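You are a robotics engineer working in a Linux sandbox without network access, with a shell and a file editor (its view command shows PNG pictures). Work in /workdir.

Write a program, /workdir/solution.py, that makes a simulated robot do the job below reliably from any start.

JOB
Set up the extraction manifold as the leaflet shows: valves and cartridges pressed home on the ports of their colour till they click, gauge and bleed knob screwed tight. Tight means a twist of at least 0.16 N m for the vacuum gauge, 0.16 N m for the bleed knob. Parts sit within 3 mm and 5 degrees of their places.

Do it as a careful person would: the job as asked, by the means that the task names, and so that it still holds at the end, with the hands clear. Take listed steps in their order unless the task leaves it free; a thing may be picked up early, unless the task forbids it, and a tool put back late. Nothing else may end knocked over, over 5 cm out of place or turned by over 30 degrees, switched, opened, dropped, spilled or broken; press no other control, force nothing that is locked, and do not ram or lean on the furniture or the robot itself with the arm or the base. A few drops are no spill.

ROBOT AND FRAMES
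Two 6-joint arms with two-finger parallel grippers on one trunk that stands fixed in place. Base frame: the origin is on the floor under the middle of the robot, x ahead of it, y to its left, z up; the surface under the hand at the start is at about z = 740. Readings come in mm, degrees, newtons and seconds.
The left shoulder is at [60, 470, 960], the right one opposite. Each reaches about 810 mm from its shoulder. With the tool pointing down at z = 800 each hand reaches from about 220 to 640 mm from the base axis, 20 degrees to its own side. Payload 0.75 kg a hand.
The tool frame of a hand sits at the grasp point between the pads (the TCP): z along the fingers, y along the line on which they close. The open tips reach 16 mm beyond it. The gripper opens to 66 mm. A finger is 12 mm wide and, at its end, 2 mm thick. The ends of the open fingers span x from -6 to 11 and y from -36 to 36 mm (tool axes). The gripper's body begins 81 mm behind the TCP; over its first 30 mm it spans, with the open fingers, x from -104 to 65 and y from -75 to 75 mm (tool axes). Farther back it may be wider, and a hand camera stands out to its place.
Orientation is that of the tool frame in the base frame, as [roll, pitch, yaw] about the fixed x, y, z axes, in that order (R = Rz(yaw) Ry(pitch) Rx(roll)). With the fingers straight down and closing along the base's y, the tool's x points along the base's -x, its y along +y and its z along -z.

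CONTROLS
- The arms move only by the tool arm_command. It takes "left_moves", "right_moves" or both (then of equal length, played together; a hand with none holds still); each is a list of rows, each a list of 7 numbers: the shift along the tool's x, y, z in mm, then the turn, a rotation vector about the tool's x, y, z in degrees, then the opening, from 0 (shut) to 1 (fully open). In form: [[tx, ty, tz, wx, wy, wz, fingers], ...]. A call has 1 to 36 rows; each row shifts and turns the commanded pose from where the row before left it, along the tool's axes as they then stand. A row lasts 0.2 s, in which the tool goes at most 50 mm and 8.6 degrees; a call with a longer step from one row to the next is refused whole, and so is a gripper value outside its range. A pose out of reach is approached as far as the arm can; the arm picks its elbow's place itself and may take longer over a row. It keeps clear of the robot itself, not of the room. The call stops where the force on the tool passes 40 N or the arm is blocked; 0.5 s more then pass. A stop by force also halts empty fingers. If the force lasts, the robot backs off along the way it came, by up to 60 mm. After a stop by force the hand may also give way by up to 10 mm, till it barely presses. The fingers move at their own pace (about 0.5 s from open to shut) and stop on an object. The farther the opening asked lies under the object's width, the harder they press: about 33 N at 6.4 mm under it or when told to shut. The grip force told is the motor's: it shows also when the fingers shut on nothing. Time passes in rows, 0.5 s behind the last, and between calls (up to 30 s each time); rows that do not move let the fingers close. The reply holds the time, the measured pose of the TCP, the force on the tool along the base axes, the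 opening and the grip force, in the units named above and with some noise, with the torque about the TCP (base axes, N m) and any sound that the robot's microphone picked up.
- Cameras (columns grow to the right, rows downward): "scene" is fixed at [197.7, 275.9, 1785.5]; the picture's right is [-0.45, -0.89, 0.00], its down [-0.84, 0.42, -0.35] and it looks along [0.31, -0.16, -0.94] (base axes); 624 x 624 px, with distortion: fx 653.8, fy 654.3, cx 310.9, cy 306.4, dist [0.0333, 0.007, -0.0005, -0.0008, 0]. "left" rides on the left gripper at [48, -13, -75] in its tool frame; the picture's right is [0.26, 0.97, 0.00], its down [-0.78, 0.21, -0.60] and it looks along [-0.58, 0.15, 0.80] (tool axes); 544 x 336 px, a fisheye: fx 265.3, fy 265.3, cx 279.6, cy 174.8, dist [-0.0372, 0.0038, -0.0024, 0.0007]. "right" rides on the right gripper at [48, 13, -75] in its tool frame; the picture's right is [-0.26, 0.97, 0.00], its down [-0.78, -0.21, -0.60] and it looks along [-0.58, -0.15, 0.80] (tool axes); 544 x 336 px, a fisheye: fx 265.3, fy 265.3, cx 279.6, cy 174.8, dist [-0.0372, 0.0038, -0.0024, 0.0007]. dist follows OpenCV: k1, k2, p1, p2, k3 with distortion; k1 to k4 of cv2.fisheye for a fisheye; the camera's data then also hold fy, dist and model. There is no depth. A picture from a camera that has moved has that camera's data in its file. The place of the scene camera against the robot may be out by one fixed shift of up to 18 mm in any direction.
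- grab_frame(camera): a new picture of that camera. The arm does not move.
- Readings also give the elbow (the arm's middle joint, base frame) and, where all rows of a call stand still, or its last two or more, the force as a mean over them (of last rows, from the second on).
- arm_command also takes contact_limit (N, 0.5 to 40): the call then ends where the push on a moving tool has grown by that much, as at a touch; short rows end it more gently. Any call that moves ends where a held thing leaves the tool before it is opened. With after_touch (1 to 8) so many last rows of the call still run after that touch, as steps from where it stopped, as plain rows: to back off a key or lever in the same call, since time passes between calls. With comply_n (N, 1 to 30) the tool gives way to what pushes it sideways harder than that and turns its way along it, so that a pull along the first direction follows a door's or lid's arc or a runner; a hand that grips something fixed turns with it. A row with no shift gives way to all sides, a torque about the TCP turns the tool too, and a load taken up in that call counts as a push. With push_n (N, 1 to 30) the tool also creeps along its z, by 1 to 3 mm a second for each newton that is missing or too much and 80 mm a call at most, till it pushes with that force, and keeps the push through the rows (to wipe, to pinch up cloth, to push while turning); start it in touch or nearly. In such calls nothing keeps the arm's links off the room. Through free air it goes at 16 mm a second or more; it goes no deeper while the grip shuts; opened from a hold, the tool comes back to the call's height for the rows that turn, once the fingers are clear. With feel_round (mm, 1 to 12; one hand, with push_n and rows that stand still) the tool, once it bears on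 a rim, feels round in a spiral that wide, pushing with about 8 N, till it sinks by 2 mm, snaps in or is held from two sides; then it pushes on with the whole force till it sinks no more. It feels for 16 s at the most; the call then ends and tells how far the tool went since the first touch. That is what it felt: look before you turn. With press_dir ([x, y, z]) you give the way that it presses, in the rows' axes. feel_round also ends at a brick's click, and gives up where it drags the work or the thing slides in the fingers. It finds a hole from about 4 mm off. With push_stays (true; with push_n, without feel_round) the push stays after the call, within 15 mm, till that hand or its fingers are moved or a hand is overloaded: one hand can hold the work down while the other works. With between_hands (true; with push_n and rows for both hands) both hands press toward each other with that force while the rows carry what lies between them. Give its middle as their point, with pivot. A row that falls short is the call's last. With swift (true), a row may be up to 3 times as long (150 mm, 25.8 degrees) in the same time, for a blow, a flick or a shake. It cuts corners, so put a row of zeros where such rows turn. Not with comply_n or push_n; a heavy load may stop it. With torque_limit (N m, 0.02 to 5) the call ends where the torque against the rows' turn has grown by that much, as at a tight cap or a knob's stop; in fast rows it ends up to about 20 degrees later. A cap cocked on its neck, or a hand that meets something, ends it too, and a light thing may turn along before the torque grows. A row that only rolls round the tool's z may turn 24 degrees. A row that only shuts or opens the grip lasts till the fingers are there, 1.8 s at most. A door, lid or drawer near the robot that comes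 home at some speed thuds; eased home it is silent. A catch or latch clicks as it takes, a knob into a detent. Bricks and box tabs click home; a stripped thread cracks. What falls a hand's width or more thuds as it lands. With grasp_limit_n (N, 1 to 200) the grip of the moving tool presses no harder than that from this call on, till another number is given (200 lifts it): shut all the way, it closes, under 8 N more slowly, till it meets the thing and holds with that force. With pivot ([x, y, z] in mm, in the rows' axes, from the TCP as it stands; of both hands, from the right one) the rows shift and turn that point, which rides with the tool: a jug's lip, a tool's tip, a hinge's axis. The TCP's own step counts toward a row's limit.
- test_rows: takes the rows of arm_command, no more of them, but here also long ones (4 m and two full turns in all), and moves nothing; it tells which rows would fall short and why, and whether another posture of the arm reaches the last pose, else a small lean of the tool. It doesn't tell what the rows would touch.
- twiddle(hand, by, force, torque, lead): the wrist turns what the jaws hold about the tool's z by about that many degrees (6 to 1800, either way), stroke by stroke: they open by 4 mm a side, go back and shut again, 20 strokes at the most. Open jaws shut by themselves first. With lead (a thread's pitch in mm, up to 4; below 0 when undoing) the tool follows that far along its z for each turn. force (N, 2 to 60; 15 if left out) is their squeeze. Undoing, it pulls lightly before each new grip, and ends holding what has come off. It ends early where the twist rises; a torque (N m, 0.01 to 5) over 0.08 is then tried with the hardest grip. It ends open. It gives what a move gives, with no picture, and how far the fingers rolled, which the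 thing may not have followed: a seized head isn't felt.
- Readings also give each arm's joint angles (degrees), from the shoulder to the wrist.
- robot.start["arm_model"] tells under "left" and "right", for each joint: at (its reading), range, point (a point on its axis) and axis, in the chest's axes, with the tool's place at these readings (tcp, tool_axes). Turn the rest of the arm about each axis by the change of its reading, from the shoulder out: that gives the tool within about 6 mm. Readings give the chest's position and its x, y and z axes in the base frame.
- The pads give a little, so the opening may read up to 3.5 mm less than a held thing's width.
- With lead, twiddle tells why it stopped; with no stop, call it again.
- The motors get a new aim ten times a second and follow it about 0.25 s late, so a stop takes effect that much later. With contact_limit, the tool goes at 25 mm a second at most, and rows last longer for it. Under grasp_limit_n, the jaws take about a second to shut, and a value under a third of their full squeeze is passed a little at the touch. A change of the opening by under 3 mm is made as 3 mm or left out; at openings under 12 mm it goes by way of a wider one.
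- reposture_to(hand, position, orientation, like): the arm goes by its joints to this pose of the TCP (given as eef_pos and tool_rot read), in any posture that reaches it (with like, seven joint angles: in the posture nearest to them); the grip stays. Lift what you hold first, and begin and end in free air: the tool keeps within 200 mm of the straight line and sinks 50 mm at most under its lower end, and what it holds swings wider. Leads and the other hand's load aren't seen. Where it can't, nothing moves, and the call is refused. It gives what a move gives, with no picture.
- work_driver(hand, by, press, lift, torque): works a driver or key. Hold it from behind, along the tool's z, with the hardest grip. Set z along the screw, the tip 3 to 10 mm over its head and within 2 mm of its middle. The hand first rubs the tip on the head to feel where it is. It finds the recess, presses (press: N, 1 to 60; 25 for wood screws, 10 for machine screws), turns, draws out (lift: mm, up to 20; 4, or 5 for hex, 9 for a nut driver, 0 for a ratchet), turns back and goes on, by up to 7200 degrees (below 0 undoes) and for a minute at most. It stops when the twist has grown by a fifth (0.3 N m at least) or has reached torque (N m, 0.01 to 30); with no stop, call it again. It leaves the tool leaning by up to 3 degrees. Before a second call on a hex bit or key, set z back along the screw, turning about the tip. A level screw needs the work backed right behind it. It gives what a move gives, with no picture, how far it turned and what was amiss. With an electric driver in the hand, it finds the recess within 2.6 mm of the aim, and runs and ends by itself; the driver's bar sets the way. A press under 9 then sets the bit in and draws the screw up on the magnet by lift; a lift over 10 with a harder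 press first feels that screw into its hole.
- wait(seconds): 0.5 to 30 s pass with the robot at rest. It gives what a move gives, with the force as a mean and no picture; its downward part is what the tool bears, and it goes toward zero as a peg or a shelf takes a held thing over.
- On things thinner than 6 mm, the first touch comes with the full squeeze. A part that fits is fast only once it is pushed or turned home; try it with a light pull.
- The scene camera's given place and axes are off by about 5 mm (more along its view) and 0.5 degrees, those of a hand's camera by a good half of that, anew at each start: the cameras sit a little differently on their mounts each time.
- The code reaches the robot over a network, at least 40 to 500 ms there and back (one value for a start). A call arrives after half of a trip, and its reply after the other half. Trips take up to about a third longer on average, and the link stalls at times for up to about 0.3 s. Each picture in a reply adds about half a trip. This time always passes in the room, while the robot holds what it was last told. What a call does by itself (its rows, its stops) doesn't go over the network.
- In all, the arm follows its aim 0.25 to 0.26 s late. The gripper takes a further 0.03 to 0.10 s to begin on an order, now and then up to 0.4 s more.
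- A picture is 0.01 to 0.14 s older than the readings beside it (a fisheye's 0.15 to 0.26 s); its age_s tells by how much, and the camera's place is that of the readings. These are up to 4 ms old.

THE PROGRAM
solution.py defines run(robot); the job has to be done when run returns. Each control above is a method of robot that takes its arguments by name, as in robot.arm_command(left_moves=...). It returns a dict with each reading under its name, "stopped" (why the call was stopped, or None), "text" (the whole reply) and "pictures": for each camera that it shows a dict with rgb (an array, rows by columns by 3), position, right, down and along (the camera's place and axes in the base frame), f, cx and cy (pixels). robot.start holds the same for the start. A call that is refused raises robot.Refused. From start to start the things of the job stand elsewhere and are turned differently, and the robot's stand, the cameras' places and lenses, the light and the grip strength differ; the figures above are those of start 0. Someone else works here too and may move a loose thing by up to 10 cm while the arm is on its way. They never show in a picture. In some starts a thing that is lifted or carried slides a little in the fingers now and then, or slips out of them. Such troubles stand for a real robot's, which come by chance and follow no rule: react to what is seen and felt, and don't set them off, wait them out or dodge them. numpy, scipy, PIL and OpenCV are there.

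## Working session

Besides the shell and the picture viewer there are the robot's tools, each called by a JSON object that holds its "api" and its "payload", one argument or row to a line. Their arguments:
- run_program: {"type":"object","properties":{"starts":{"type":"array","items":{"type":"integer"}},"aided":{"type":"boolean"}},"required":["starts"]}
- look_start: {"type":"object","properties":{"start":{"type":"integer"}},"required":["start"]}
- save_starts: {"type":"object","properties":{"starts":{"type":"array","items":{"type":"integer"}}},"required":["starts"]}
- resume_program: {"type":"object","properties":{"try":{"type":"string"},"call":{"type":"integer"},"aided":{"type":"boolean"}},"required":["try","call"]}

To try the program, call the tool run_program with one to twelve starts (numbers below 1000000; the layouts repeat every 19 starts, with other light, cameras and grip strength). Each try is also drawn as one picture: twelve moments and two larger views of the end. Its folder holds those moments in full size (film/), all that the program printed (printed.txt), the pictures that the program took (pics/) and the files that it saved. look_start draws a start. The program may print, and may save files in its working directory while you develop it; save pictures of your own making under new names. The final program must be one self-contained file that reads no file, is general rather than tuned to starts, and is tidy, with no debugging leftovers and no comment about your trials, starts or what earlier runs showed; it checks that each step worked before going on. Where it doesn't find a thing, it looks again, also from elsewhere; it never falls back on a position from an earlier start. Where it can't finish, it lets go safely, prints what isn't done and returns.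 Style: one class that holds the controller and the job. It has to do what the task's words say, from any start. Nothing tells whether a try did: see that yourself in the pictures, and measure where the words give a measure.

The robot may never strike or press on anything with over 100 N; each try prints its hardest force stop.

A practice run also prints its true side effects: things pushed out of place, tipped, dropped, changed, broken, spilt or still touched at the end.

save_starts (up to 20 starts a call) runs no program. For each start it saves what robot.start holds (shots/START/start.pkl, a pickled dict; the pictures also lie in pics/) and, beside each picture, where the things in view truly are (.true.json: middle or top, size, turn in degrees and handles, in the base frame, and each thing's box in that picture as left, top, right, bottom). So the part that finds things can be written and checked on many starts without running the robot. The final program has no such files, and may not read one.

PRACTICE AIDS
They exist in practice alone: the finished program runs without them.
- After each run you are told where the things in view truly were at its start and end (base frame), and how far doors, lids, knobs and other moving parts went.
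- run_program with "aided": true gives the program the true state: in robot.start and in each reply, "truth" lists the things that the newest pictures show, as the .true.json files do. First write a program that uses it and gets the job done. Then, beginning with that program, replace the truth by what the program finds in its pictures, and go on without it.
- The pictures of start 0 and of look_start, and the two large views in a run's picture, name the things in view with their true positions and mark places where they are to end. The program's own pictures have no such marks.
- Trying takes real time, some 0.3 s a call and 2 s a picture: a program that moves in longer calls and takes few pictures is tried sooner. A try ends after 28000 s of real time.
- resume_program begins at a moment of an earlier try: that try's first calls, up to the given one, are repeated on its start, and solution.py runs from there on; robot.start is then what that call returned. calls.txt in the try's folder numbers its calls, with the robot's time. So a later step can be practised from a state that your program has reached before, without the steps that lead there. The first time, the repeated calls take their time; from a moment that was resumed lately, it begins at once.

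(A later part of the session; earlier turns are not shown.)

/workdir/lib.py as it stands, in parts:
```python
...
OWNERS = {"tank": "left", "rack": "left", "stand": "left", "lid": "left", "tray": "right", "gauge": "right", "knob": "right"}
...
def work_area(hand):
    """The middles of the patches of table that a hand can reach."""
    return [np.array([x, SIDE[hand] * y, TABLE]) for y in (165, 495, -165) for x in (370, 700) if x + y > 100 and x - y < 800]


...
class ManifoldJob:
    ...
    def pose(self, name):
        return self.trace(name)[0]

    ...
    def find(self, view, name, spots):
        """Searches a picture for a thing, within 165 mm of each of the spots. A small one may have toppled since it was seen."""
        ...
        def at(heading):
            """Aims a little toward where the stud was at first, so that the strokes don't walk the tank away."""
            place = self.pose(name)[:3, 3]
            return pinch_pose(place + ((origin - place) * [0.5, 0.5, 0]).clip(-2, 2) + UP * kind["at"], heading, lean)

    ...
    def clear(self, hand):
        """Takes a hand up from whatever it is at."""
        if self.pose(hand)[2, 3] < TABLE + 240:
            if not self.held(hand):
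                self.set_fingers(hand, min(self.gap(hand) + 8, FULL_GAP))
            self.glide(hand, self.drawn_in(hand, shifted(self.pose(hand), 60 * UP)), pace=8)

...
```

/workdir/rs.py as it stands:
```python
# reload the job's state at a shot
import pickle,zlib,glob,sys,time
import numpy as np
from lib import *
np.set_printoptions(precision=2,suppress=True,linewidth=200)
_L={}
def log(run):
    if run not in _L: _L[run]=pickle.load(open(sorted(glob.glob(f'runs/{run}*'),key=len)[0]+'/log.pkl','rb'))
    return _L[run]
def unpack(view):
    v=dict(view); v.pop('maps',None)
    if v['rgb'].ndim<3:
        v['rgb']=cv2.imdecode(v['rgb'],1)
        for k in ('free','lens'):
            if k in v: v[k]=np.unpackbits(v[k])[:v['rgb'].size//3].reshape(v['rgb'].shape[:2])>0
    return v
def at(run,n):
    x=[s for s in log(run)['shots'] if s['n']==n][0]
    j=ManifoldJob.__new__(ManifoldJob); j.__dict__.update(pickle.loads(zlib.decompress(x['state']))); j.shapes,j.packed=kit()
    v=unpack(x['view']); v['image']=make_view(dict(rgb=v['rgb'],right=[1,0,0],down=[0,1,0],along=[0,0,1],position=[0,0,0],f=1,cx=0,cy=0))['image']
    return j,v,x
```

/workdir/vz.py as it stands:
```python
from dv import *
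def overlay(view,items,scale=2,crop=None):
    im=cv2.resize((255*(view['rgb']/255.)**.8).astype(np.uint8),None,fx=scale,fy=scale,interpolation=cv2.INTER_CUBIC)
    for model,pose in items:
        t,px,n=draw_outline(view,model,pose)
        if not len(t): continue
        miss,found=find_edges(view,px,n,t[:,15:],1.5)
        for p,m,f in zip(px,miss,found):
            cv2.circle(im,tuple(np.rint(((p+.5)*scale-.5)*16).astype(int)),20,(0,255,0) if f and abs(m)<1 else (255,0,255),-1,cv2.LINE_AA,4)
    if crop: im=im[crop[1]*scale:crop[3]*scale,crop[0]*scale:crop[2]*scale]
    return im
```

```bash
cd /workdir && ls runs/044_start190/pics | head -20; ls runs/044_start208/pics | head -20; python3 - <<'E'
import cv2,glob,numpy as np
a=[cv2.imread(sorted(glob.glob(f'runs/044_start{s}/pics/*scene*.png'))[k]) for s,k in ((190,1),(208,1))]
cv2.imwrite('v/a.png',np.hstack(a))
print(sorted(glob.glob('runs/044_start190/pics/*scene*.png'))[:4])
E
cat p_cam.py p_fit.py
```

```text
000_left.json
000_left.png
000_right.json
000_right.png
000_scene.json
000_scene.png
005_left.json
005_left.png
007_left.json
007_left.png
012_right.json
012_right.png
015_right.json
015_right.png
016_scene.json
016_scene.png
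017_scene.json
017_scene.png
020_right.json
020_right.png
000_left.json
000_left.png
000_right.json
000_right.png
000_scene.json
000_scene.png
005_left.json
005_left.png
007_left.json
007_left.png
012_right.json
012_right.png
015_right.json
015_right.png
016_scene.json
016_scene.png
017_scene.json
017_scene.png
020_left.json
020_left.png
['runs/044_start190/pics/000_scene.png', 'runs/044_start190/pics/016_scene.png', 'runs/044_start190/pics/017_scene.png', 'runs/044_start190/pics/241_scene.png']


# ---------------------------------------------------------------- pictures

def make_view(picture):
    """A picture made ready for measuring: lens, given pose and colours without cast, stronger in the shade."""
    rgb = picture["rgb"].astype(np.float32)
    light = rgb.mean(2)
    plain = (light > np.percentile(light, 60)) & (np.ptp(rgb, axis=2) < 0.35 * light) & (light < 250)
    grey = np.median(rgb[plain], 0) if plain.sum() > 500 else rgb.mean((0, 1)) + 1
    axes = square_up(np.stack([picture["right"], picture["down"], picture["along"]], 1))
    image = rgb / grey.astype(np.float32)
    level = image.mean(2, keepdims=True)
    return {"image": level + (image - level) * 0.6 / level.clip(0.3, 0.6), "rgb": picture["rgb"],
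            "pose": frame(picture["position"], axes), "fisheye": picture.get("model") == "fisheye",
            "f": np.array([picture["f"], picture.get("fy", picture["f"])]),
            "centre": np.array([picture["cx"], picture["cy"]]),
            "dist": np.array(picture.get("dist", np.zeros(5)), float),
            "free": np.ones(light.shape, bool)}


def lit_area(rgb):
    """The part of a picture that the lens fills."""
    mask = np.zeros(rgb.shape[:2], np.uint8)
    cv2.fillConvexPoly(mask, cv2.convexHull(cv2.findNonZero(np.uint8(cv2.blur(rgb.max(2), (5, 5)) > 12))), 1)
    return cv2.erode(mask, np.ones((7, 7), np.uint8)) > 0


def changes(before, after):
    """Where two pictures of a fixed camera differ, and a margin round that."""
    difference = np.abs(cv2.GaussianBlur(after - before, (0, 0), 2.0)).max(2)
    return cv2.dilate(np.uint8(difference > max(0.03, 4 * np.median(difference))), np.ones((17, 17), np.uint8)) > 0


def project(view, points):
    """Pixels of points given in the camera's frame."""
    xy, z, k = points[..., :2], points[..., 2:], view["dist"]
    if view["fisheye"]:
        r = np.maximum(np.linalg.norm(xy, axis=-1, keepdims=True), 1e-9)
        a = np.arctan2(r, z)
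        a2 = np.minimum(a * a, 2.5)
        flat = xy / r * a * (1 + a2 * (k[0] + a2 * (k[1] + a2 * (k[2] + a2 * k[3]))))
    else:
        p = xy / np.maximum(z, 1e-3)
        x, y = p[..., 0], p[..., 1]
        r2 = np.minimum(x * x + y * y, 3.0)
        flat = p * (1 + r2 * (k[0] + r2 * (k[1] + r2 * k[4])))[..., None] + np.stack(
            [2 * k[2] * x * y + k[3] * (r2 + 2 * x * x), k[2] * (r2 + 2 * y * y) + 2 * k[3] * x * y], -1)
    return flat * view["f"] + view["centre"]


def sight(view, pixels):
    """Unit rays, in the camera's frame, through pixels."""
    flat = (np.asarray(pixels, float) - view["centre"]) / view["f"]
    guess = flat.copy()
    for _ in range(8):
        if view["fisheye"]:
            a = np.maximum(np.linalg.norm(guess, axis=-1, keepdims=True), 1e-9)
            rays = np.concatenate([guess / a * np.sin(a), np.cos(a)], -1)
        else:
            rays = unit(np.concatenate([guess, np.ones_like(guess[..., :1])], -1))
        guess += flat - (project(view, rays) - view["centre"]) / view["f"]
    return rays


def sample(image, pixels):
    shape = pixels.shape[:-1]
    flat = pixels.reshape(-1, 2).astype(np.float32)
    grid = np.zeros((-(-max(len(flat), 1) // 1024) * 1024, 2), np.float32)
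    grid[:len(flat)] = flat
    values = cv2.remap(image, grid.reshape(-1, 1024, 2), None, cv2.INTER_LINEAR, borderMode=cv2.BORDER_REPLICATE)
    return values.reshape(len(grid), -1)[:len(flat)].reshape(shape + image.shape[2:])


def is_free(view, pixels):
    rows, columns = view["free"].shape
    u, v = np.rint(pixels[..., 0]).astype(int), np.rint(pixels[..., 1]).astype(int)
    inside = (u > 1) & (u < columns - 2) & (v > 1) & (v < rows - 2)
    return inside & view["free"][np.clip(v, 0, rows - 1), np.clip(u, 0, columns - 1)]


def plumb_view(view, spot, size=340, scale=1.3):
    """The part of a picture round a spot, as a plain camera in the same place would show it that looks straight down."""
    pose = frame(view["pose"][:3, 3], np.diag([1.0, -1.0, -1.0]))
    x, y, z = carry(inverse(pose), spot)
    centre = size / 2 - np.array([x, y]) / scale
    rays = np.dstack([*((np.indices((size, size))[::-1].T - centre) * scale).T, np.full((size, size), z)])
    pixels = project(view, rays @ pose[:3, :3].T @ view["pose"][:3, :3])
    return {"image": sample(view["image"], pixels), "free": is_free(view, pixels), "pose": pose, "fisheye": False,
            "f": np.full(2, z / scale), "centre": centre, "dist": np.zeros(5)}


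# ---------------------------------------------------------------- outlines and their fit to a picture
# An outline is a table of edge points. Columns: place, tangent, outward direction, the normals of two
# faces that must both look at the camera, and the colour step from outside to inside ("tone").

LIGHT, DARK, EITHER = (1, 1, 1), (-1, -1, -1), (0, 0, 0)
WIDEST = 110  # the farthest that an outline is slid, in pixels
SWELL = np.array([0.3, 0.75])  # by how many pixels blur may make a grey or a coloured thing look larger or smaller


def edge_table(place, tangent, outward, first, second, tone):
    return np.hstack(np.broadcast_arrays(place, unit(tangent), unit(outward), first, second, unit(tone)))


def stroke(a, b, outward, first, second, tone, step=5.0):
    a, b = np.array(a, float), np.array(b, float)
    count = max(2, int(np.linalg.norm(b - a) / step + 0.37))
    return edge_table(a + np.outer((np.arange(count) + 0.5) / count, b - a), b - a, outward, first, second, tone)


def level_edge(out, side):
    """Outward direction and facing normals of a level edge: any (0), near the camera (1) or far from it (-1)."""
    return (out - 3 * UP, out, out) if side > 0 else (out - side * UP, UP, -out if side else UP)


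def circle(x, y, z, radius, tone, side=0, count=24):
    a = (np.arange(count) + 0.5) * 2 * np.pi / count
    out = np.stack([np.cos(a), np.sin(a), 0 * a], 1)
    return edge_table(out * radius + [x, y, z], np.cross(UP, out), *level_edge(out, side), tone)


def oblong(x0, x1, y0, y1, z, tone, side=0, step=5.0):
    corners = np.array([[x0, y0, z], [x1, y0, z], [x1, y1, z], [x0, y1, z]], float)
    return np.vstack([stroke(a, b, *level_edge(unit(np.cross(b - a, UP)), side), tone, step)
                      for a, b in zip(corners, np.roll(corners, -1, 0))])


def posts(x0, x1, y0, y1, z0, z1, tone, step=5.0):
    """The upright edges of a box, where they are part of its silhouette."""
    parts = []
    for x, nx in ((x0, np.array([-1.0, 0, 0])), (x1, np.array([1.0, 0, 0]))):
        for y, ny in ((y0, np.array([0, -1.0, 0])), (y1, np.array([0, 1.0, 0]))):
            parts += [stroke([x, y, z0], [x, y, z1], nx + ny, s * nx, -s * ny, tone, step) for s in (1, -1)]
    return np.vstack(parts)


def shape(edges, walls=(), boxes=(), drums=(), glass=()):
    """Fixed edges, round walls (x, y, radius, z0, z1, tone) and solids; all but glass ones hide edges."""
    return {"edges": np.vstack(edges), "walls": list(walls), "boxes": list(boxes), "drums": list(drums),
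            "glass": list(glass)}


def joined(model, parts):
    """A model with upright parts (model, place) standing in it."""
    whole = {key: list(value) for key, value in model.items()}
    whole["edges"] = np.vstack([model["edges"]] + [part["edges"] + np.r_[at, np.zeros(15)] for part, at in parts])
    for part, (x, y, z) in parts:
        for key in ("walls", "drums"):
            whole[key] += [(a + x, b + y, r, z0 + z, z1 + z, *rest) for a, b, r, z0, z1, *rest in part[key]]
        whole["boxes"] += [tuple(np.array(box) + np.repeat([x, y, z], 2)) for box in part["boxes"]]
    return whole


def hidden(model, eye, points):
    """Which points lie behind one of the model's solids."""
    way = points - eye
    way = np.where(np.abs(way) < 1e-6, 1e-6, way)
    end = 1 - 1.0 / np.linalg.norm(way, axis=1)
    behind = np.zeros(len(points), bool)
    for box in model["boxes"]:
        low, high = (np.array(box[0::2]) + 0.2 - eye) / way, (np.array(box[1::2]) - 0.2 - eye) / way
        behind |= np.minimum(low, high).max(1).clip(0) < np.minimum(np.maximum(low, high).min(1), end)
    for x, y, radius, z0, z1 in model["drums"]:
        off = eye[:2] - [x, y]
        a, b = (way[:, :2] ** 2).sum(1), way[:, :2] @ off
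        root = np.sqrt(np.maximum(b * b - a * (off @ off - (radius - 0.3) ** 2), 0))
        low, high = (z0 + 0.2 - eye[2]) / way[:, 2], (z1 - 0.2 - eye[2]) / way[:, 2]
        enter = np.maximum((-b - root) / a, np.minimum(low, high)).clip(0)
        behind |= enter < np.minimum(np.minimum((-b + root) / a, np.maximum(low, high)), end)
    return behind


def visible_edges(model, eye):
    parts = [model["edges"]]
    for x, y, radius, z0, z1, tone in model["walls"]:
        off = eye[:2] - [x, y]
        distance = np.linalg.norm(off)
        if distance > 1.3 * radius:
            for sign in (1, -1):
                a = np.arctan2(off[1], off[0]) + sign * np.arccos(radius / distance)
                out = np.array([np.cos(a), np.sin(a), 0])
                foot, face = out * radius + [x, y, 0], np.append(unit(off), 0)
                parts.append(stroke(foot + UP * z0, foot + UP * z1, out, face, face, tone, 2.0))
    table = np.vstack(parts)
    to_eye = unit(eye - table[:, :3])
    table = table[((to_eye * table[:, 9:12]).sum(1) > 0.02) & ((to_eye * table[:, 12:15]).sum(1) > 0.02)]
    return table[~hidden(model, eye, table[:, :3])]


def draw_outline(view, model, pose):
    """The edges that the view should show: their table, pixels and outward directions in the picture."""
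    to_camera = inverse(view["pose"]) @ pose
    table = visible_edges(model, inverse(to_camera)[:3, 3])
    pixels, along, out = (project(view, carry(to_camera, table[:, :3] + 0.2 * way))
                          for way in (0, table[:, 3:6], table[:, 6:9]))
    normal = unit((along - pixels)[:, ::-1] * [1, -1])
    normal *= np.sign((normal * (out - pixels)).sum(1))[:, None]
    keep = is_free(view, pixels)
    return table[keep], pixels[keep], normal[keep]


def find_edges(view, pixels, normal, tone, window):
    """How far along each normal the nearest strong step of the wanted tone lies, and if there is one."""
    steps = np.arange(-window - 1.5, window + 1.6, 0.5)
    line = pixels[:, None] + steps[:, None] * normal[:, None]
    across = normal[:, None, ::-1] * [1, -1]
    either = ~tone.any(1, keepdims=True)
    level = np.einsum("nkc,nc->nk", sum(sample(view["image"], line + s * across) for s in (-1, 0, 1)) / 3, tone + either * unit(LIGHT))
    drop = level[:, :-4] - level[:, 4:]
    drop = np.where(either, np.abs(drop), drop)
    mid, at = drop[:, 1:-1], steps[3:-3]
    peak = (mid >= drop[:, :-2]) & (mid >= drop[:, 2:]) & (mid > 0.035) & is_free(view, line[:, 3:-3])
    merit = np.where(peak, np.sqrt(np.abs(mid)) * np.exp(-(at / (window + 0.5)) ** 2), 0)
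    best, rows = merit.argmax(1), np.arange(len(pixels))
    before, top, after = drop[rows, best], drop[rows, best + 1], drop[rows, best + 2]
    return at[best] + 0.25 * (after - before) / np.maximum(2 * top - before - after, 1e-6), merit.max(1) > 0


def pixel_rates(view, pose, points):
    """Change of each point's pixel for a twist of the pose round its origin (n x 2 x 6)."""
    to_camera, world = inverse(view["pose"]), carry(pose, points)
    pixels = project(view, carry(to_camera, world))
    slide = np.stack([project(view, carry(to_camera, world + 0.05 * way)) - pixels for way in np.eye(3)], 2) / 0.05
    return np.concatenate([slide, np.cross((world - pose[:3, 3])[:, None], slide)], 2)


def search(view, model, guesses, radius):
    """Slides each guess's outline over the picture; gives (score, guess, pixel shift), best first."""
    results, radius = [], int(min(radius, WIDEST))

    @functools.cache
    def slopes(tone):
        dy, dx = np.gradient(cv2.GaussianBlur(view["image"] @ np.float32(tone if any(tone) else unit(LIGHT)), (0, 0), 1.0))
        weight = view["free"] / (np.hypot(dx, dy) + 0.012)
        return dx * weight, dy * weight

    @functools.cache
    def agreement(tone, way):
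        """A padded map of how well each pixel's surroundings show a step of this tone in one of 16 directions."""
        (dx, dy), angle = slopes(tone), way * np.pi / 8
        agree = cv2.addWeighted(dx, -np.cos(angle), dy, -np.sin(angle), 0).clip(0 if any(tone) else -1)
        return np.pad(np.uint8(255 * np.square(np.square(agree))), radius)

    for guess in guesses:
        table, pixels, normal = draw_outline(view, model, guess)
        if len(table) < 8:
            continue
        total = np.zeros((2 * radius + 1, 2 * radius + 1), np.uint16)
        chosen = np.unique(np.linspace(0, len(table) - 1, 150).astype(int))
        ways = np.rint(np.arctan2(normal[chosen, 1], normal[chosen, 0]) * 8 / np.pi).astype(int) % 16
        for tone, way, (u, v) in zip(table[chosen, 15:].tolist(), ways.tolist(), np.rint(pixels[chosen]).astype(int).tolist()):
            total += agreement(tuple(tone), way)[v:v + 2 * radius + 1, u:u + 2 * radius + 1]
        v, u = np.unravel_index(total.argmax(), total.shape)
        results.append((total[v, u] / 255 / (len(chosen) + 12), guess, np.array([u, v], float) - radius))
    return sorted(results, key=lambda result: -result[0])


def fit(view, model, centre, prior, guess, shift):
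    """Fits a pose to the picture's edges, from a shifted guess. Gives it with its covariance and its support."""
    pose, hold = guess, np.linalg.inv(prior)
    table, pixels, _ = draw_outline(view, model, guess)
    for _ in range(3):
        rates = pixel_rates(view, pose, table[:, :3]).reshape(-1, 6)
        miss = (pixels + shift - project(view, carry(inverse(view["pose"]) @ pose, table[:, :3]))).ravel()
        trust = 3.0 / (len(table) + 1)
        step = np.linalg.solve(trust * rates.T @ rates + hold, trust * rates.T @ miss + hold @ gap_between(pose, centre))
        pose = twisted(pose, step, pose[:3, 3])
    firm, swell = np.pad(hold, (0, 2)) + np.diag(np.r_[np.zeros(6), SWELL ** -2]), np.zeros(2)
    for window in (6, 5, 4, 3, 2, 1.5, 1.5):
        table, pixels, normal = draw_outline(view, model, pose)
        if len(table) < 8:
            return None
        grey = np.ptp(table[:, 15:], axis=1) == 0
        rates = np.c_[np.einsum("nk,nkj->nj", normal, pixel_rates(view, pose, table[:, :3])), grey, ~grey]
        miss, found = find_edges(view, pixels + normal * (rates[:, 6:] @ swell)[:, None], normal, table[:, 15:], window)
        back, step = np.r_[gap_between(pose, centre), -swell], np.zeros(8)
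        for scale in (window / 2, window / 3, window / 4):
            weight = found / (1 + ((miss - rates @ step) / max(scale, 0.6)) ** 2) ** 2 / max(scale, 1.2) ** 2
            evidence = rates.T @ (rates * weight[:, None])
            step = np.linalg.solve(evidence + firm, rates.T @ (weight * miss) + firm @ back)
        pose, swell = twisted(pose, step[:6], pose[:3, 3]), (swell + step[6:]).clip(-2 * SWELL, 2 * SWELL)
    good, away = found & (np.abs(miss - rates @ step) < 1.0), gap_between(pose, centre)
    return {"pose": pose, "doubt": np.linalg.inv(evidence + firm)[:6, :6], "share": good.mean(), "count": int(good.sum()),
            "surprise": away @ hold @ away}


def merit(one, strictness=0.5):
    return one["count"] * one["share"] - strictness * one["surprise"]


def best_fit(fits):
    return max(filter(None, fits), key=merit, default=None)


def locate(view, model, centre, prior):
    """Tries the shapes that the outline may have under the prior, and fits the most promising ones."""
    points = draw_outline(view, model, centre)[0][:, :3]
    if len(points) < 8:
        return None
    root = np.linalg.cholesky(prior)
    moves = pixel_rates(view, centre, points) @ root
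    _, sizes, ways = np.linalg.svd((moves - moves.mean(0)).reshape(-1, 6) / np.sqrt(len(points)), full_matrices=False)
    pitch = 2.5
    while np.prod(2 * np.rint(2.5 * sizes / pitch) + 1) > 300:
        pitch *= 1.15
    grids = [np.arange(-n, n + 1) * pitch / max(size, 1e-6) for size, n in zip(sizes, np.rint(2.5 * sizes / pitch))]
    guesses = [twisted(centre, root @ ways.T @ sigmas, centre[:3, 3])
               for sigmas in itertools.product(*grids) if np.linalg.norm(sigmas) < 3.6]
    ranked = search(view, model, guesses, 3.2 * np.linalg.norm(moves.mean(0), 2) + 2)
    return best_fit(fit(view, model, centre, prior, guess, shift)
                    for _, guess, shift in ranked[:4] + [(0, centre, np.zeros(2))])
```

View /workdir/v/a.png

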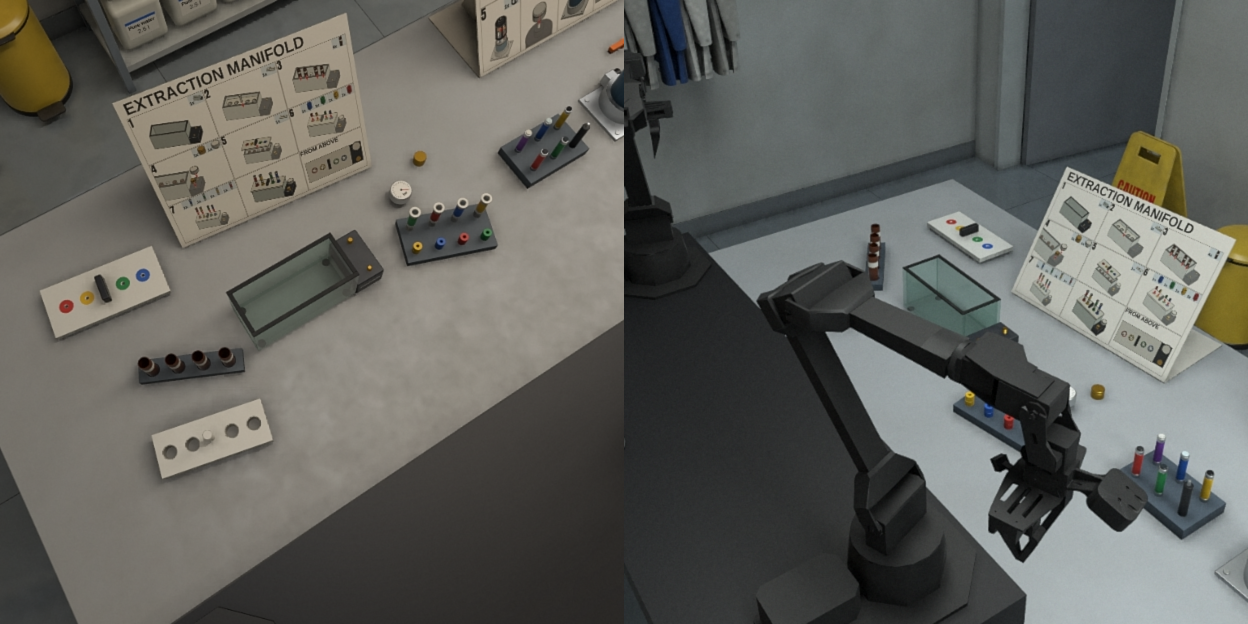

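```bash
cd /workdir && cat t86.py; python3 t86.py 044_start194 431 443 right valve | cut -c1-250; python3 show.py 044_start194 433 437 442 s=0.75 c=3 raw=1
```

```text
from rs import *
run,a,b,hand=sys.argv[1],int(sys.argv[2]),int(sys.argv[3]),sys.argv[4]
for n,k,kw,r in log(run)['calls']:
    if a<=n<=b and k!='grab_frame':
        T=[(*np.int32(t['centre']).tolist(),t['yaw'],t['tilt']) for t in r.get('truth',[]) if sys.argv[5] in t['name']]
        print(n,len(kw.get(hand+'_moves',[])),r['time'],r[hand+'_eef_pos'],r[hand+'_tool_rot'],r[hand+'_contact_force'],r[hand+'_finger_gap'],np.round(r[hand+'_joint angles'],1)[[0,1,3,4,5]],(r['stopped'] or '')[:40],T[:2])
432 7 1050.0 [537.4, -11.3, 898.6] [-179.4, 37.4, -133.8] [4.4, 5.2, 1.0] 15.8 [43.6 43.9 61.1  1.6 37.6]  [(447, -265, 765, -115.0, 0), (539, -6, 880, -60.0, 1)]
434 3 1051.6 [536.2, -10.2, 892.0] [-179.7, 37.1, -133.6] [-9.0, -8.3, 0.0] 15.8 [43.5 44.5 61.1  2.4 37.3]  [(447, -265, 765, -115.0, 0), (538, -5, 874, -59.0, 1)]
435 3 1052.8 [536.6, -10.5, 891.9] [-179.9, 37.1, -134.1] [-4.1, -3.8, 1.2] 15.8 [43.6 44.5 61.1  2.2 37.4]  [(447, -265, 765, -115.0, 0), (538, -5, 873, -60.0, 1)]
436 3 1054.0 [537.1, -10.4, 888.3] [-179.5, 37.0, -133.6] [-6.5, -6.0, 2.2] 15.8 [43.6 44.9 61.1  2.  37.1]  [(447, -265, 765, -115.0, 0), (539, -6, 870, -59.0, 1)]
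438 5 1055.9 [536.9, -10.2, 888.2] [-179.7, 37.0, -133.7] [2.3, 1.6, 0.6] 15.8 [43.5 44.9 61.1  2.2 37.2]  [(447, -265, 765, -115.0, 0), (538, -5, 870, -59.0, 1)]
439 1 1057.0 [537.1, -10.1, 888.4] [-179.7, 37.1, -133.7] [3.0, 2.3, 0.8] 33.0 [43.5 44.9 61.1  2.2 37.1]  [(447, -265, 765, -115.0, 0), (536, -8, 867, -52.0, 5)]
440 14 1060.4 [512.7, -33.3, 926.9] [-179.6, 36.8, -133.7] [1.2, 1.7, -1.9] 33.0 [43.5 35.2 71.   2.1 37.1]  [(447, -265, 765, -115.0, 0), (512, -18, 865, 153.0, 90)]
441 8 1062.9 [500.3, -44.5, 984.6] [-179.9, 36.8, -133.6] [-3.8, -4.2, -4.5] 65.9 [43.5 28.9 70.5  2.4 43.9]  [(447, -265, 765, -115.0, 0), (512, -18, 865, 153.0, 90)]
443 11 1066.0 [522.6, -44.9, 999.3] [-179.7, 28.7, -108.0] [10.0, 6.5, 4.0] 65.9 [37.7 43.1 40.  16.1 73.1]  [(447, -265, 765, -115.0, 0), (512, -18, 865, 153.0, 90)]
```

View /workdir/v/a.png

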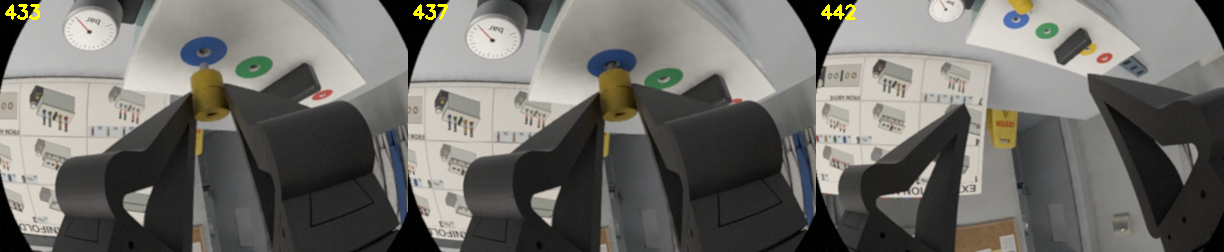

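```bash
cd /workdir && cat > t93.py <<'E'
# relay releases: pose of the part against the blue port before/after the release
from rs import *
import re,os
for d in sorted(glob.glob('runs/04[0124]_start*')):
    if not os.path.exists(d+'/log.pkl'): continue
    run=d[5:]; T=open(d+'/printed.txt').read()
    if 'plan yellow valve' not in T: continue
    C=log(run)['calls']; out=[]
    for i,(n,k,kw,r) in enumerate(C):
        m=kw.get('right_moves')
        if m and len(m)==1 and 0.47<m[0][6]<0.51 and r['right_eef_pos'][2]>870 and 'heard: snap' not in ''.join(c[3].get('text','') for c in C[i-12:i]):
            def rel(r):
                L=[t for t in r['truth'] if t['name']=='manifold lid']
                if not L: return None
                L=L[0]; y=np.radians(L['yaw']); p=np.array(L['centre'][:2])+75*np.array([np.cos(y),np.sin(y)])
                V=[t for t in r['truth'] if t['name'] in('flow valve','extraction cartridge') and t['centre'][2]>850]
                V=[t for t in V if np.linalg.norm(t['centre'][:2]-p)<30]
                if not V: return None
                t=max(V,key=lambda t:t['centre'][2]); return f"({t['centre'][0]-p[0]:.0f},{t['centre'][1]-p[1]:.0f},{t['centre'][2]:.0f},t{t['tilt']})"
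            out.append(f"{n}:"+''.join(str(rel(C[q][3])) for q in (i-1,i,i+1)))
    print(run,' '.join(out)); import rs; rs._L.clear()
E
python3 t93.py
```

```text
042_start100 433:(0,0,864,t1)(0,0,862,t0)(0,0,862,t0) 517:(0,0,865,t1)(0,0,862,t0)(0,0,862,t0) 684:(1,0,911,t0)(1,0,911,t0)(1,0,911,t0) 765:(0,-1,912,t1)(0,-1,912,t1)(0,-1,912,t1)
042_start102 424:(0,0,867,t1)(-1,0,862,t0)(-1,0,862,t0) 510:(0,-1,863,t1)(0,0,862,t0)(0,0,862,t0) 664:(0,0,912,t1)(0,0,912,t1)(0,0,912,t1) 753:(0,0,912,t0)(0,0,912,t0)(0,0,912,t0)
042_start103 417:(-1,0,867,t1)(0,0,862,t0)(0,0,862,t0) 500:(0,1,870,t1)(0,1,862,t0)(0,1,862,t0) 652:(0,0,913,t1)(0,0,913,t1)(0,0,913,t1) 740:(0,0,912,t1)(0,0,912,t1)(0,0,912,t1)
042_start104 431:(0,0,867,t1)(0,0,862,t0)(0,0,862,t0) 503:(-1,0,865,t1)(-1,0,862,t0)(-1,0,862,t0) 652:(0,1,912,t1)(1,1,912,t1)(1,1,912,t1) 740:(1,-0,912,t0)(1,-0,912,t0)(1,-0,912,t0)
042_start106 428:(-1,0,864,t2)(0,0,862,t0)(0,0,862,t0) 504:(1,0,865,t1)(0,0,862,t0)(0,0,862,t0) 649:(1,0,913,t1)(1,0,913,t0)(1,0,913,t0) 732:(-1,1,912,t1)(-1,1,912,t1)(-1,1,912,t1)
042_start14 414:(0,1,865,t1)(0,0,862,t0)(0,0,862,t0) 500:(0,0,867,t1)(0,0,862,t0)(0,0,862,t0) 665:(2,0,912,t2)(2,0,912,t2)(2,0,912,t2) 747:(-1,-1,912,t0)(-1,-1,912,t0)(-1,-1,912,t0)
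042_start16 416:(0,0,868,t1)(0,0,862,t0)(0,0,862,t0) 493:(0,0,869,t3)(0,0,862,t0)(0,0,862,t0) 643:(-0,-0,912,t1)(-0,-0,912,t2)(-0,-0,912,t2) 725:(-1,0,913,t1)(-1,0,913,t1)(-1,0,913,t1)
042_start17 444:(0,0,863,t0)(0,0,862,t0)(0,0,862,t0) 520:(0,0,864,t2)(0,0,862,t0)(0,0,862,t0) 666:(-1,-0,912,t0)(-0,-0,912,t0)(-0,-0,912,t0) 751:(1,0,912,t0)(1,0,912,t0)(1,0,912,t0)
044_start191 425:(0,0,868,t2)(0,0,862,t0)(0,0,862,t0) 512:(0,0,865,t2)(0,0,862,t0)(0,0,862,t0) 682:(2,1,912,t1)(2,1,912,t1)(2,1,912,t1) 770:(1,0,912,t1)(1,0,912,t1)(1,0,912,t1)
044_start193 439:(0,1,870,t1)(-1,-0,862,t0)(-1,-0,862,t0) 532:(0,1,867,t4)(0,-0,862,t0)(0,-0,862,t0) 714:(-1,1,912,t1)(-1,1,912,t1)(-1,1,912,t1) 811:(2,2,912,t2)(1,1,912,t1)(1,1,912,t1)
044_start194 439:(-0,1,870,t1)(-4,-2,867,t5)(-24,-10,865,t90)
044_start196 433:(0,-0,866,t0)(0,-1,862,t0)(0,-1,862,t0) 506:(-1,-0,865,t2)(-1,-0,862,t0)(-1,-0,862,t0) 677:(0,-0,912,t0)(0,-0,912,t0)(0,-0,912,t0) 764:(0,-1,912,t1)(0,-1,912,t1)(0,-1,912,t1)
044_start199 469:(-0,-0,863,t1)(-0,-0,862,t0)(-0,-0,862,t0) 549:(-0,-0,869,t1)(-1,-0,862,t0)(-1,-0,862,t0) 708:(1,-0,913,t0)(1,1,913,t0)(1,1,913,t0) 795:(0,0,913,t0)(0,0,913,t0)(0,0,913,t0)
044_start200 412:(0,1,866,t1)(0,0,862,t0)(0,0,862,t0) 501:(1,1,867,t1)(1,0,862,t0)(1,0,862,t0) 674:(-0,-0,912,t1)(-0,-0,912,t1)(-0,-0,912,t1) 752:(0,-1,912,t0)(0,-1,912,t0)(0,-1,912,t0)
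044_start202 427:(0,0,866,t2)(0,0,862,t0)(0,0,862,t0) 516:(0,-1,866,t1)(1,0,862,t0)(1,0,862,t0) 682:(-0,-0,912,t1)(-0,-0,912,t1)(-0,-0,912,t1) 769:(0,0,913,t1)(0,0,913,t1)(0,0,913,t1)
044_start203 452:(0,0,868,t0)(0,0,862,t0)(0,0,862,t0) 541:(2,0,869,t2)(1,0,862,t0)(1,0,862,t0) 710:(-0,-0,913,t1)(-0,-0,913,t1)(-0,-0,913,t1) 806:(-1,-1,913,t0)(-1,-1,912,t0)(-1,-1,912,t0)
044_start205 431:(-1,-0,864,t1)(0,-0,862,t0)(0,-0,862,t0) 510:(0,-0,868,t1)(0,-0,862,t0)(0,-0,862,t0) 684:(1,-0,912,t2)(1,-0,912,t2)(1,-0,912,t2) 772:(-1,-1,913,t0)(-1,-1,913,t0)(-1,-1,913,t0)
```

```bash
cd /workdir && cat > t94.py <<'E'
from rs import *
import lib
j,v,x=at('044_start190',13)
for name,hand in OWNERS.items():
    if name=='knob':
        k=lib.fit; 
        def spy(view,model,centre,prior,guess,shift):
            r=k(view,model,centre,prior,guess,shift); print(guess[:3,3],shift,r and (r['pose'][:3,3],round(r['share'],2),r['count'],round(r['surprise'],1))); return r
        lib.fit=spy
        s=lib.search
        def spy2(*a):
            r=s(*a); print([round(q[0],2) for q in r[:14]]); return r
        lib.search=spy2
    print(name,j.find(v,name,work_area(hand)))
print(j.pose('knob')[:3,3])
E
python3 t94.py; grep -h "^push" runs/044_start191/printed.txt | head -30; python3 show.py 044_start190 16 s=1.5 c=1
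```

```text
tank True
rack True
stand True
lid True
tray True
gauge True
[np.float64(0.51), np.float64(0.51), np.float64(0.51), np.float64(0.37), np.float64(0.34), np.float64(0.33), np.float64(0.31), np.float64(0.25), np.float64(0.25), np.float64(0.25), np.float64(0.24), np.float64(0.22), np.float64(0.22), np.float64(0.19)]
[ 590. -275.  740.] [ -9. -31.] (array([ 658.94, -300.94,  740.21]), np.float64(1.0), 48, np.float64(1.5))
[ 700. -275.  740.] [22.  9.] (array([ 659.29, -301.35,  739.4 ]), np.float64(1.0), 48, np.float64(0.7))
[ 700. -385.  740.] [-22.  33.] (array([ 659.71, -301.88,  738.42]), np.float64(1.0), 48, np.float64(2.4))
[ 590. -165.  740.] [33. 32.] (array([ 499.21, -182.72,  738.23]), np.float64(0.92), 44, np.float64(2.4))
[ 480. -275.  740.] [-44.  16.] (array([ 499.17, -182.92,  737.96]), np.float64(0.94), 45, np.float64(2.5))
[ 480. -165.  740.] [  2. -12.] (array([ 499.  , -182.56,  738.74]), np.float64(0.94), 45, np.float64(0.2))
[480. -55. 740.] [ 48. -40.] (array([ 498.81, -182.21,  739.52]), np.float64(0.92), 44, np.float64(4.6))
[ 700. -605.  740.] [38. 43.] (array([ 569.47, -607.63,  739.38]), np.float64(0.48), 23, np.float64(4.7))
[ 590. -605.  740.] [1. 5.] (array([ 581.69, -599.97,  739.86]), np.float64(0.5), 24, np.float64(0.0))
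[ 590. -495.  740.] [ 48. -18.] (array([ 568.66, -605.83,  741.6 ]), np.float64(0.48), 23, np.float64(3.6))
[ 480. -605.  740.] [-33. -35.] (array([ 581.42, -599.47,  740.53]), np.float64(0.52), 25, np.float64(2.9))
[ 480. -495.  740.] [ -9. -16.] (array([ 517.24, -500.25,  739.96]), np.float64(0.52), 25, np.float64(0.4))
[np.float64(0.52)]
[ 659.04 -301.05  740.  ] [0. 0.] (array([ 659.05, -301.07,  739.97]), np.float64(1.0), 48, np.float64(0.0))
[ 659.04 -301.05  740.  ] [0. 0.] (array([ 659.05, -301.07,  739.97]), np.float64(1.0), 48, np.float64(0.0))
knob True
[ 659.04 -301.07  740.  ]
push 11 [-2.1, 2.9, 11.9] [ 0.5  1.  -2.8] [0.  0.1 0. ]
push 14 [-0.6, 0.0, 15.1] [ 0.   0.8 -3.8] [ 0.2 -0.1  0. ]
push 17 [1.6, -3.6, 17.7] [ 0.1  0.9 -4. ] [ 0.4 -0.2  0. ]
push 20 [-0.5, 0.8, 19.8] [-0.3  0.8 -4.3] [ 0.6 -0.4  0. ]
push 23 [0.8, -2.9, 23.6] [-0.3  0.9 -4.6] [ 0.8 -0.7  0. ]
push 26 [-1.5, 1.3, 22.6] [-0.1  0.7 -5.1] [ 1.1 -0.8  0. ]
push 29 [-2.7, 0.1, 26.1] [-0.2  0.7 -5.4] [ 1.3 -1.   0. ]
push 32 [1.5, -3.7, 28.5] [-1.   0.3 -9.6] [ 1.8 -1.6  0. ]
push 11 [3.8, -4.1, 15.5] [-0.1 -0.1 -4.4] [-0.  -0.1  0. ]
push 14 [0.8, -1.4, 17.5] [-0.3 -0.1 -4.8] [-0.1 -0.4  0. ]
push 17 [-0.2, 0.7, 18.0] [-0.3 -0.1 -5.2] [-0.1 -0.7  0. ]
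push 20 [-0.4, 1.8, 20.8] [-0.3  0.1 -5.4] [-0.2 -0.9  0. ]
push 23 [2.4, -1.8, 22.9] [-0.4  0.  -5.6] [-0.3 -1.3  0. ]
push 26 [1.2, -0.7, 26.1] [-0.1 -0.1 -6. ] [-0.2 -1.4  0. ]
push 29 [3.9, -2.0, 29.9] [-0.6 -0.2 -9.5] [-0.2 -1.8  0. ]
push 11 [0.9, 2.3, 13.5] [ 0.8  0.6 -4. ] [-0.1  0.2  0. ]
push 14 [0.8, 0.7, 15.4] [ 0.9  0.7 -4.4] [-0.3  0.4  0. ]
push 17 [4.4, 3.8, 17.7] [ 0.7  0.4 -4.6] [-0.3  0.5  0. ]
push 20 [1.4, 2.1, 19.7] [ 0.9  0.5 -5. ] [-0.4  0.7  0. ]
push 23 [3.0, 2.9, 23.2] [ 1.5 -0.1 -8.8] [-0.1  1.2  0. ]
push 11 [2.6, 2.8, 15.6] [-0.5  0.9 -3.7] [-0.1  0.   0. ]
push 14 [-0.4, -0.3, 17.6] [-0.4  0.6 -4.6] [0.1 0.1 0. ]
push 17 [4.0, 3.7, 19.5] [-0.4  0.6 -4.9] [0.2 0.2 0. ]
push 20 [-5.2, -4.5, 20.5] [-0.3  0.9 -5.3] [0.1 0.4 0. ]
push 23 [5.2, 4.7, 27.0] [-0.3  1.  -5.7] [0.1 0.6 0. ]
push 26 [-7.8, -8.4, 24.9] [-0.2  1.3 -6. ] [-0.2  0.8  0. ]
push 29 [-3.5, -3.0, 27.8] [  0.    0.4 -10.2] [0.  1.1 0. ]
push 11 [3.3, -0.5, 16.5] [-0.5 -0.8 -3.7] [-0.3 -0.1  0. ]
push 14 [3.0, -0.6, 18.4] [-0.5 -0.8 -4.1] [-0.5 -0.4  0. ]
push 17 [0.4, 0.2, 16.2] [-0.6 -0.8 -5. ] [-0.7 -0.6  0. ]
```

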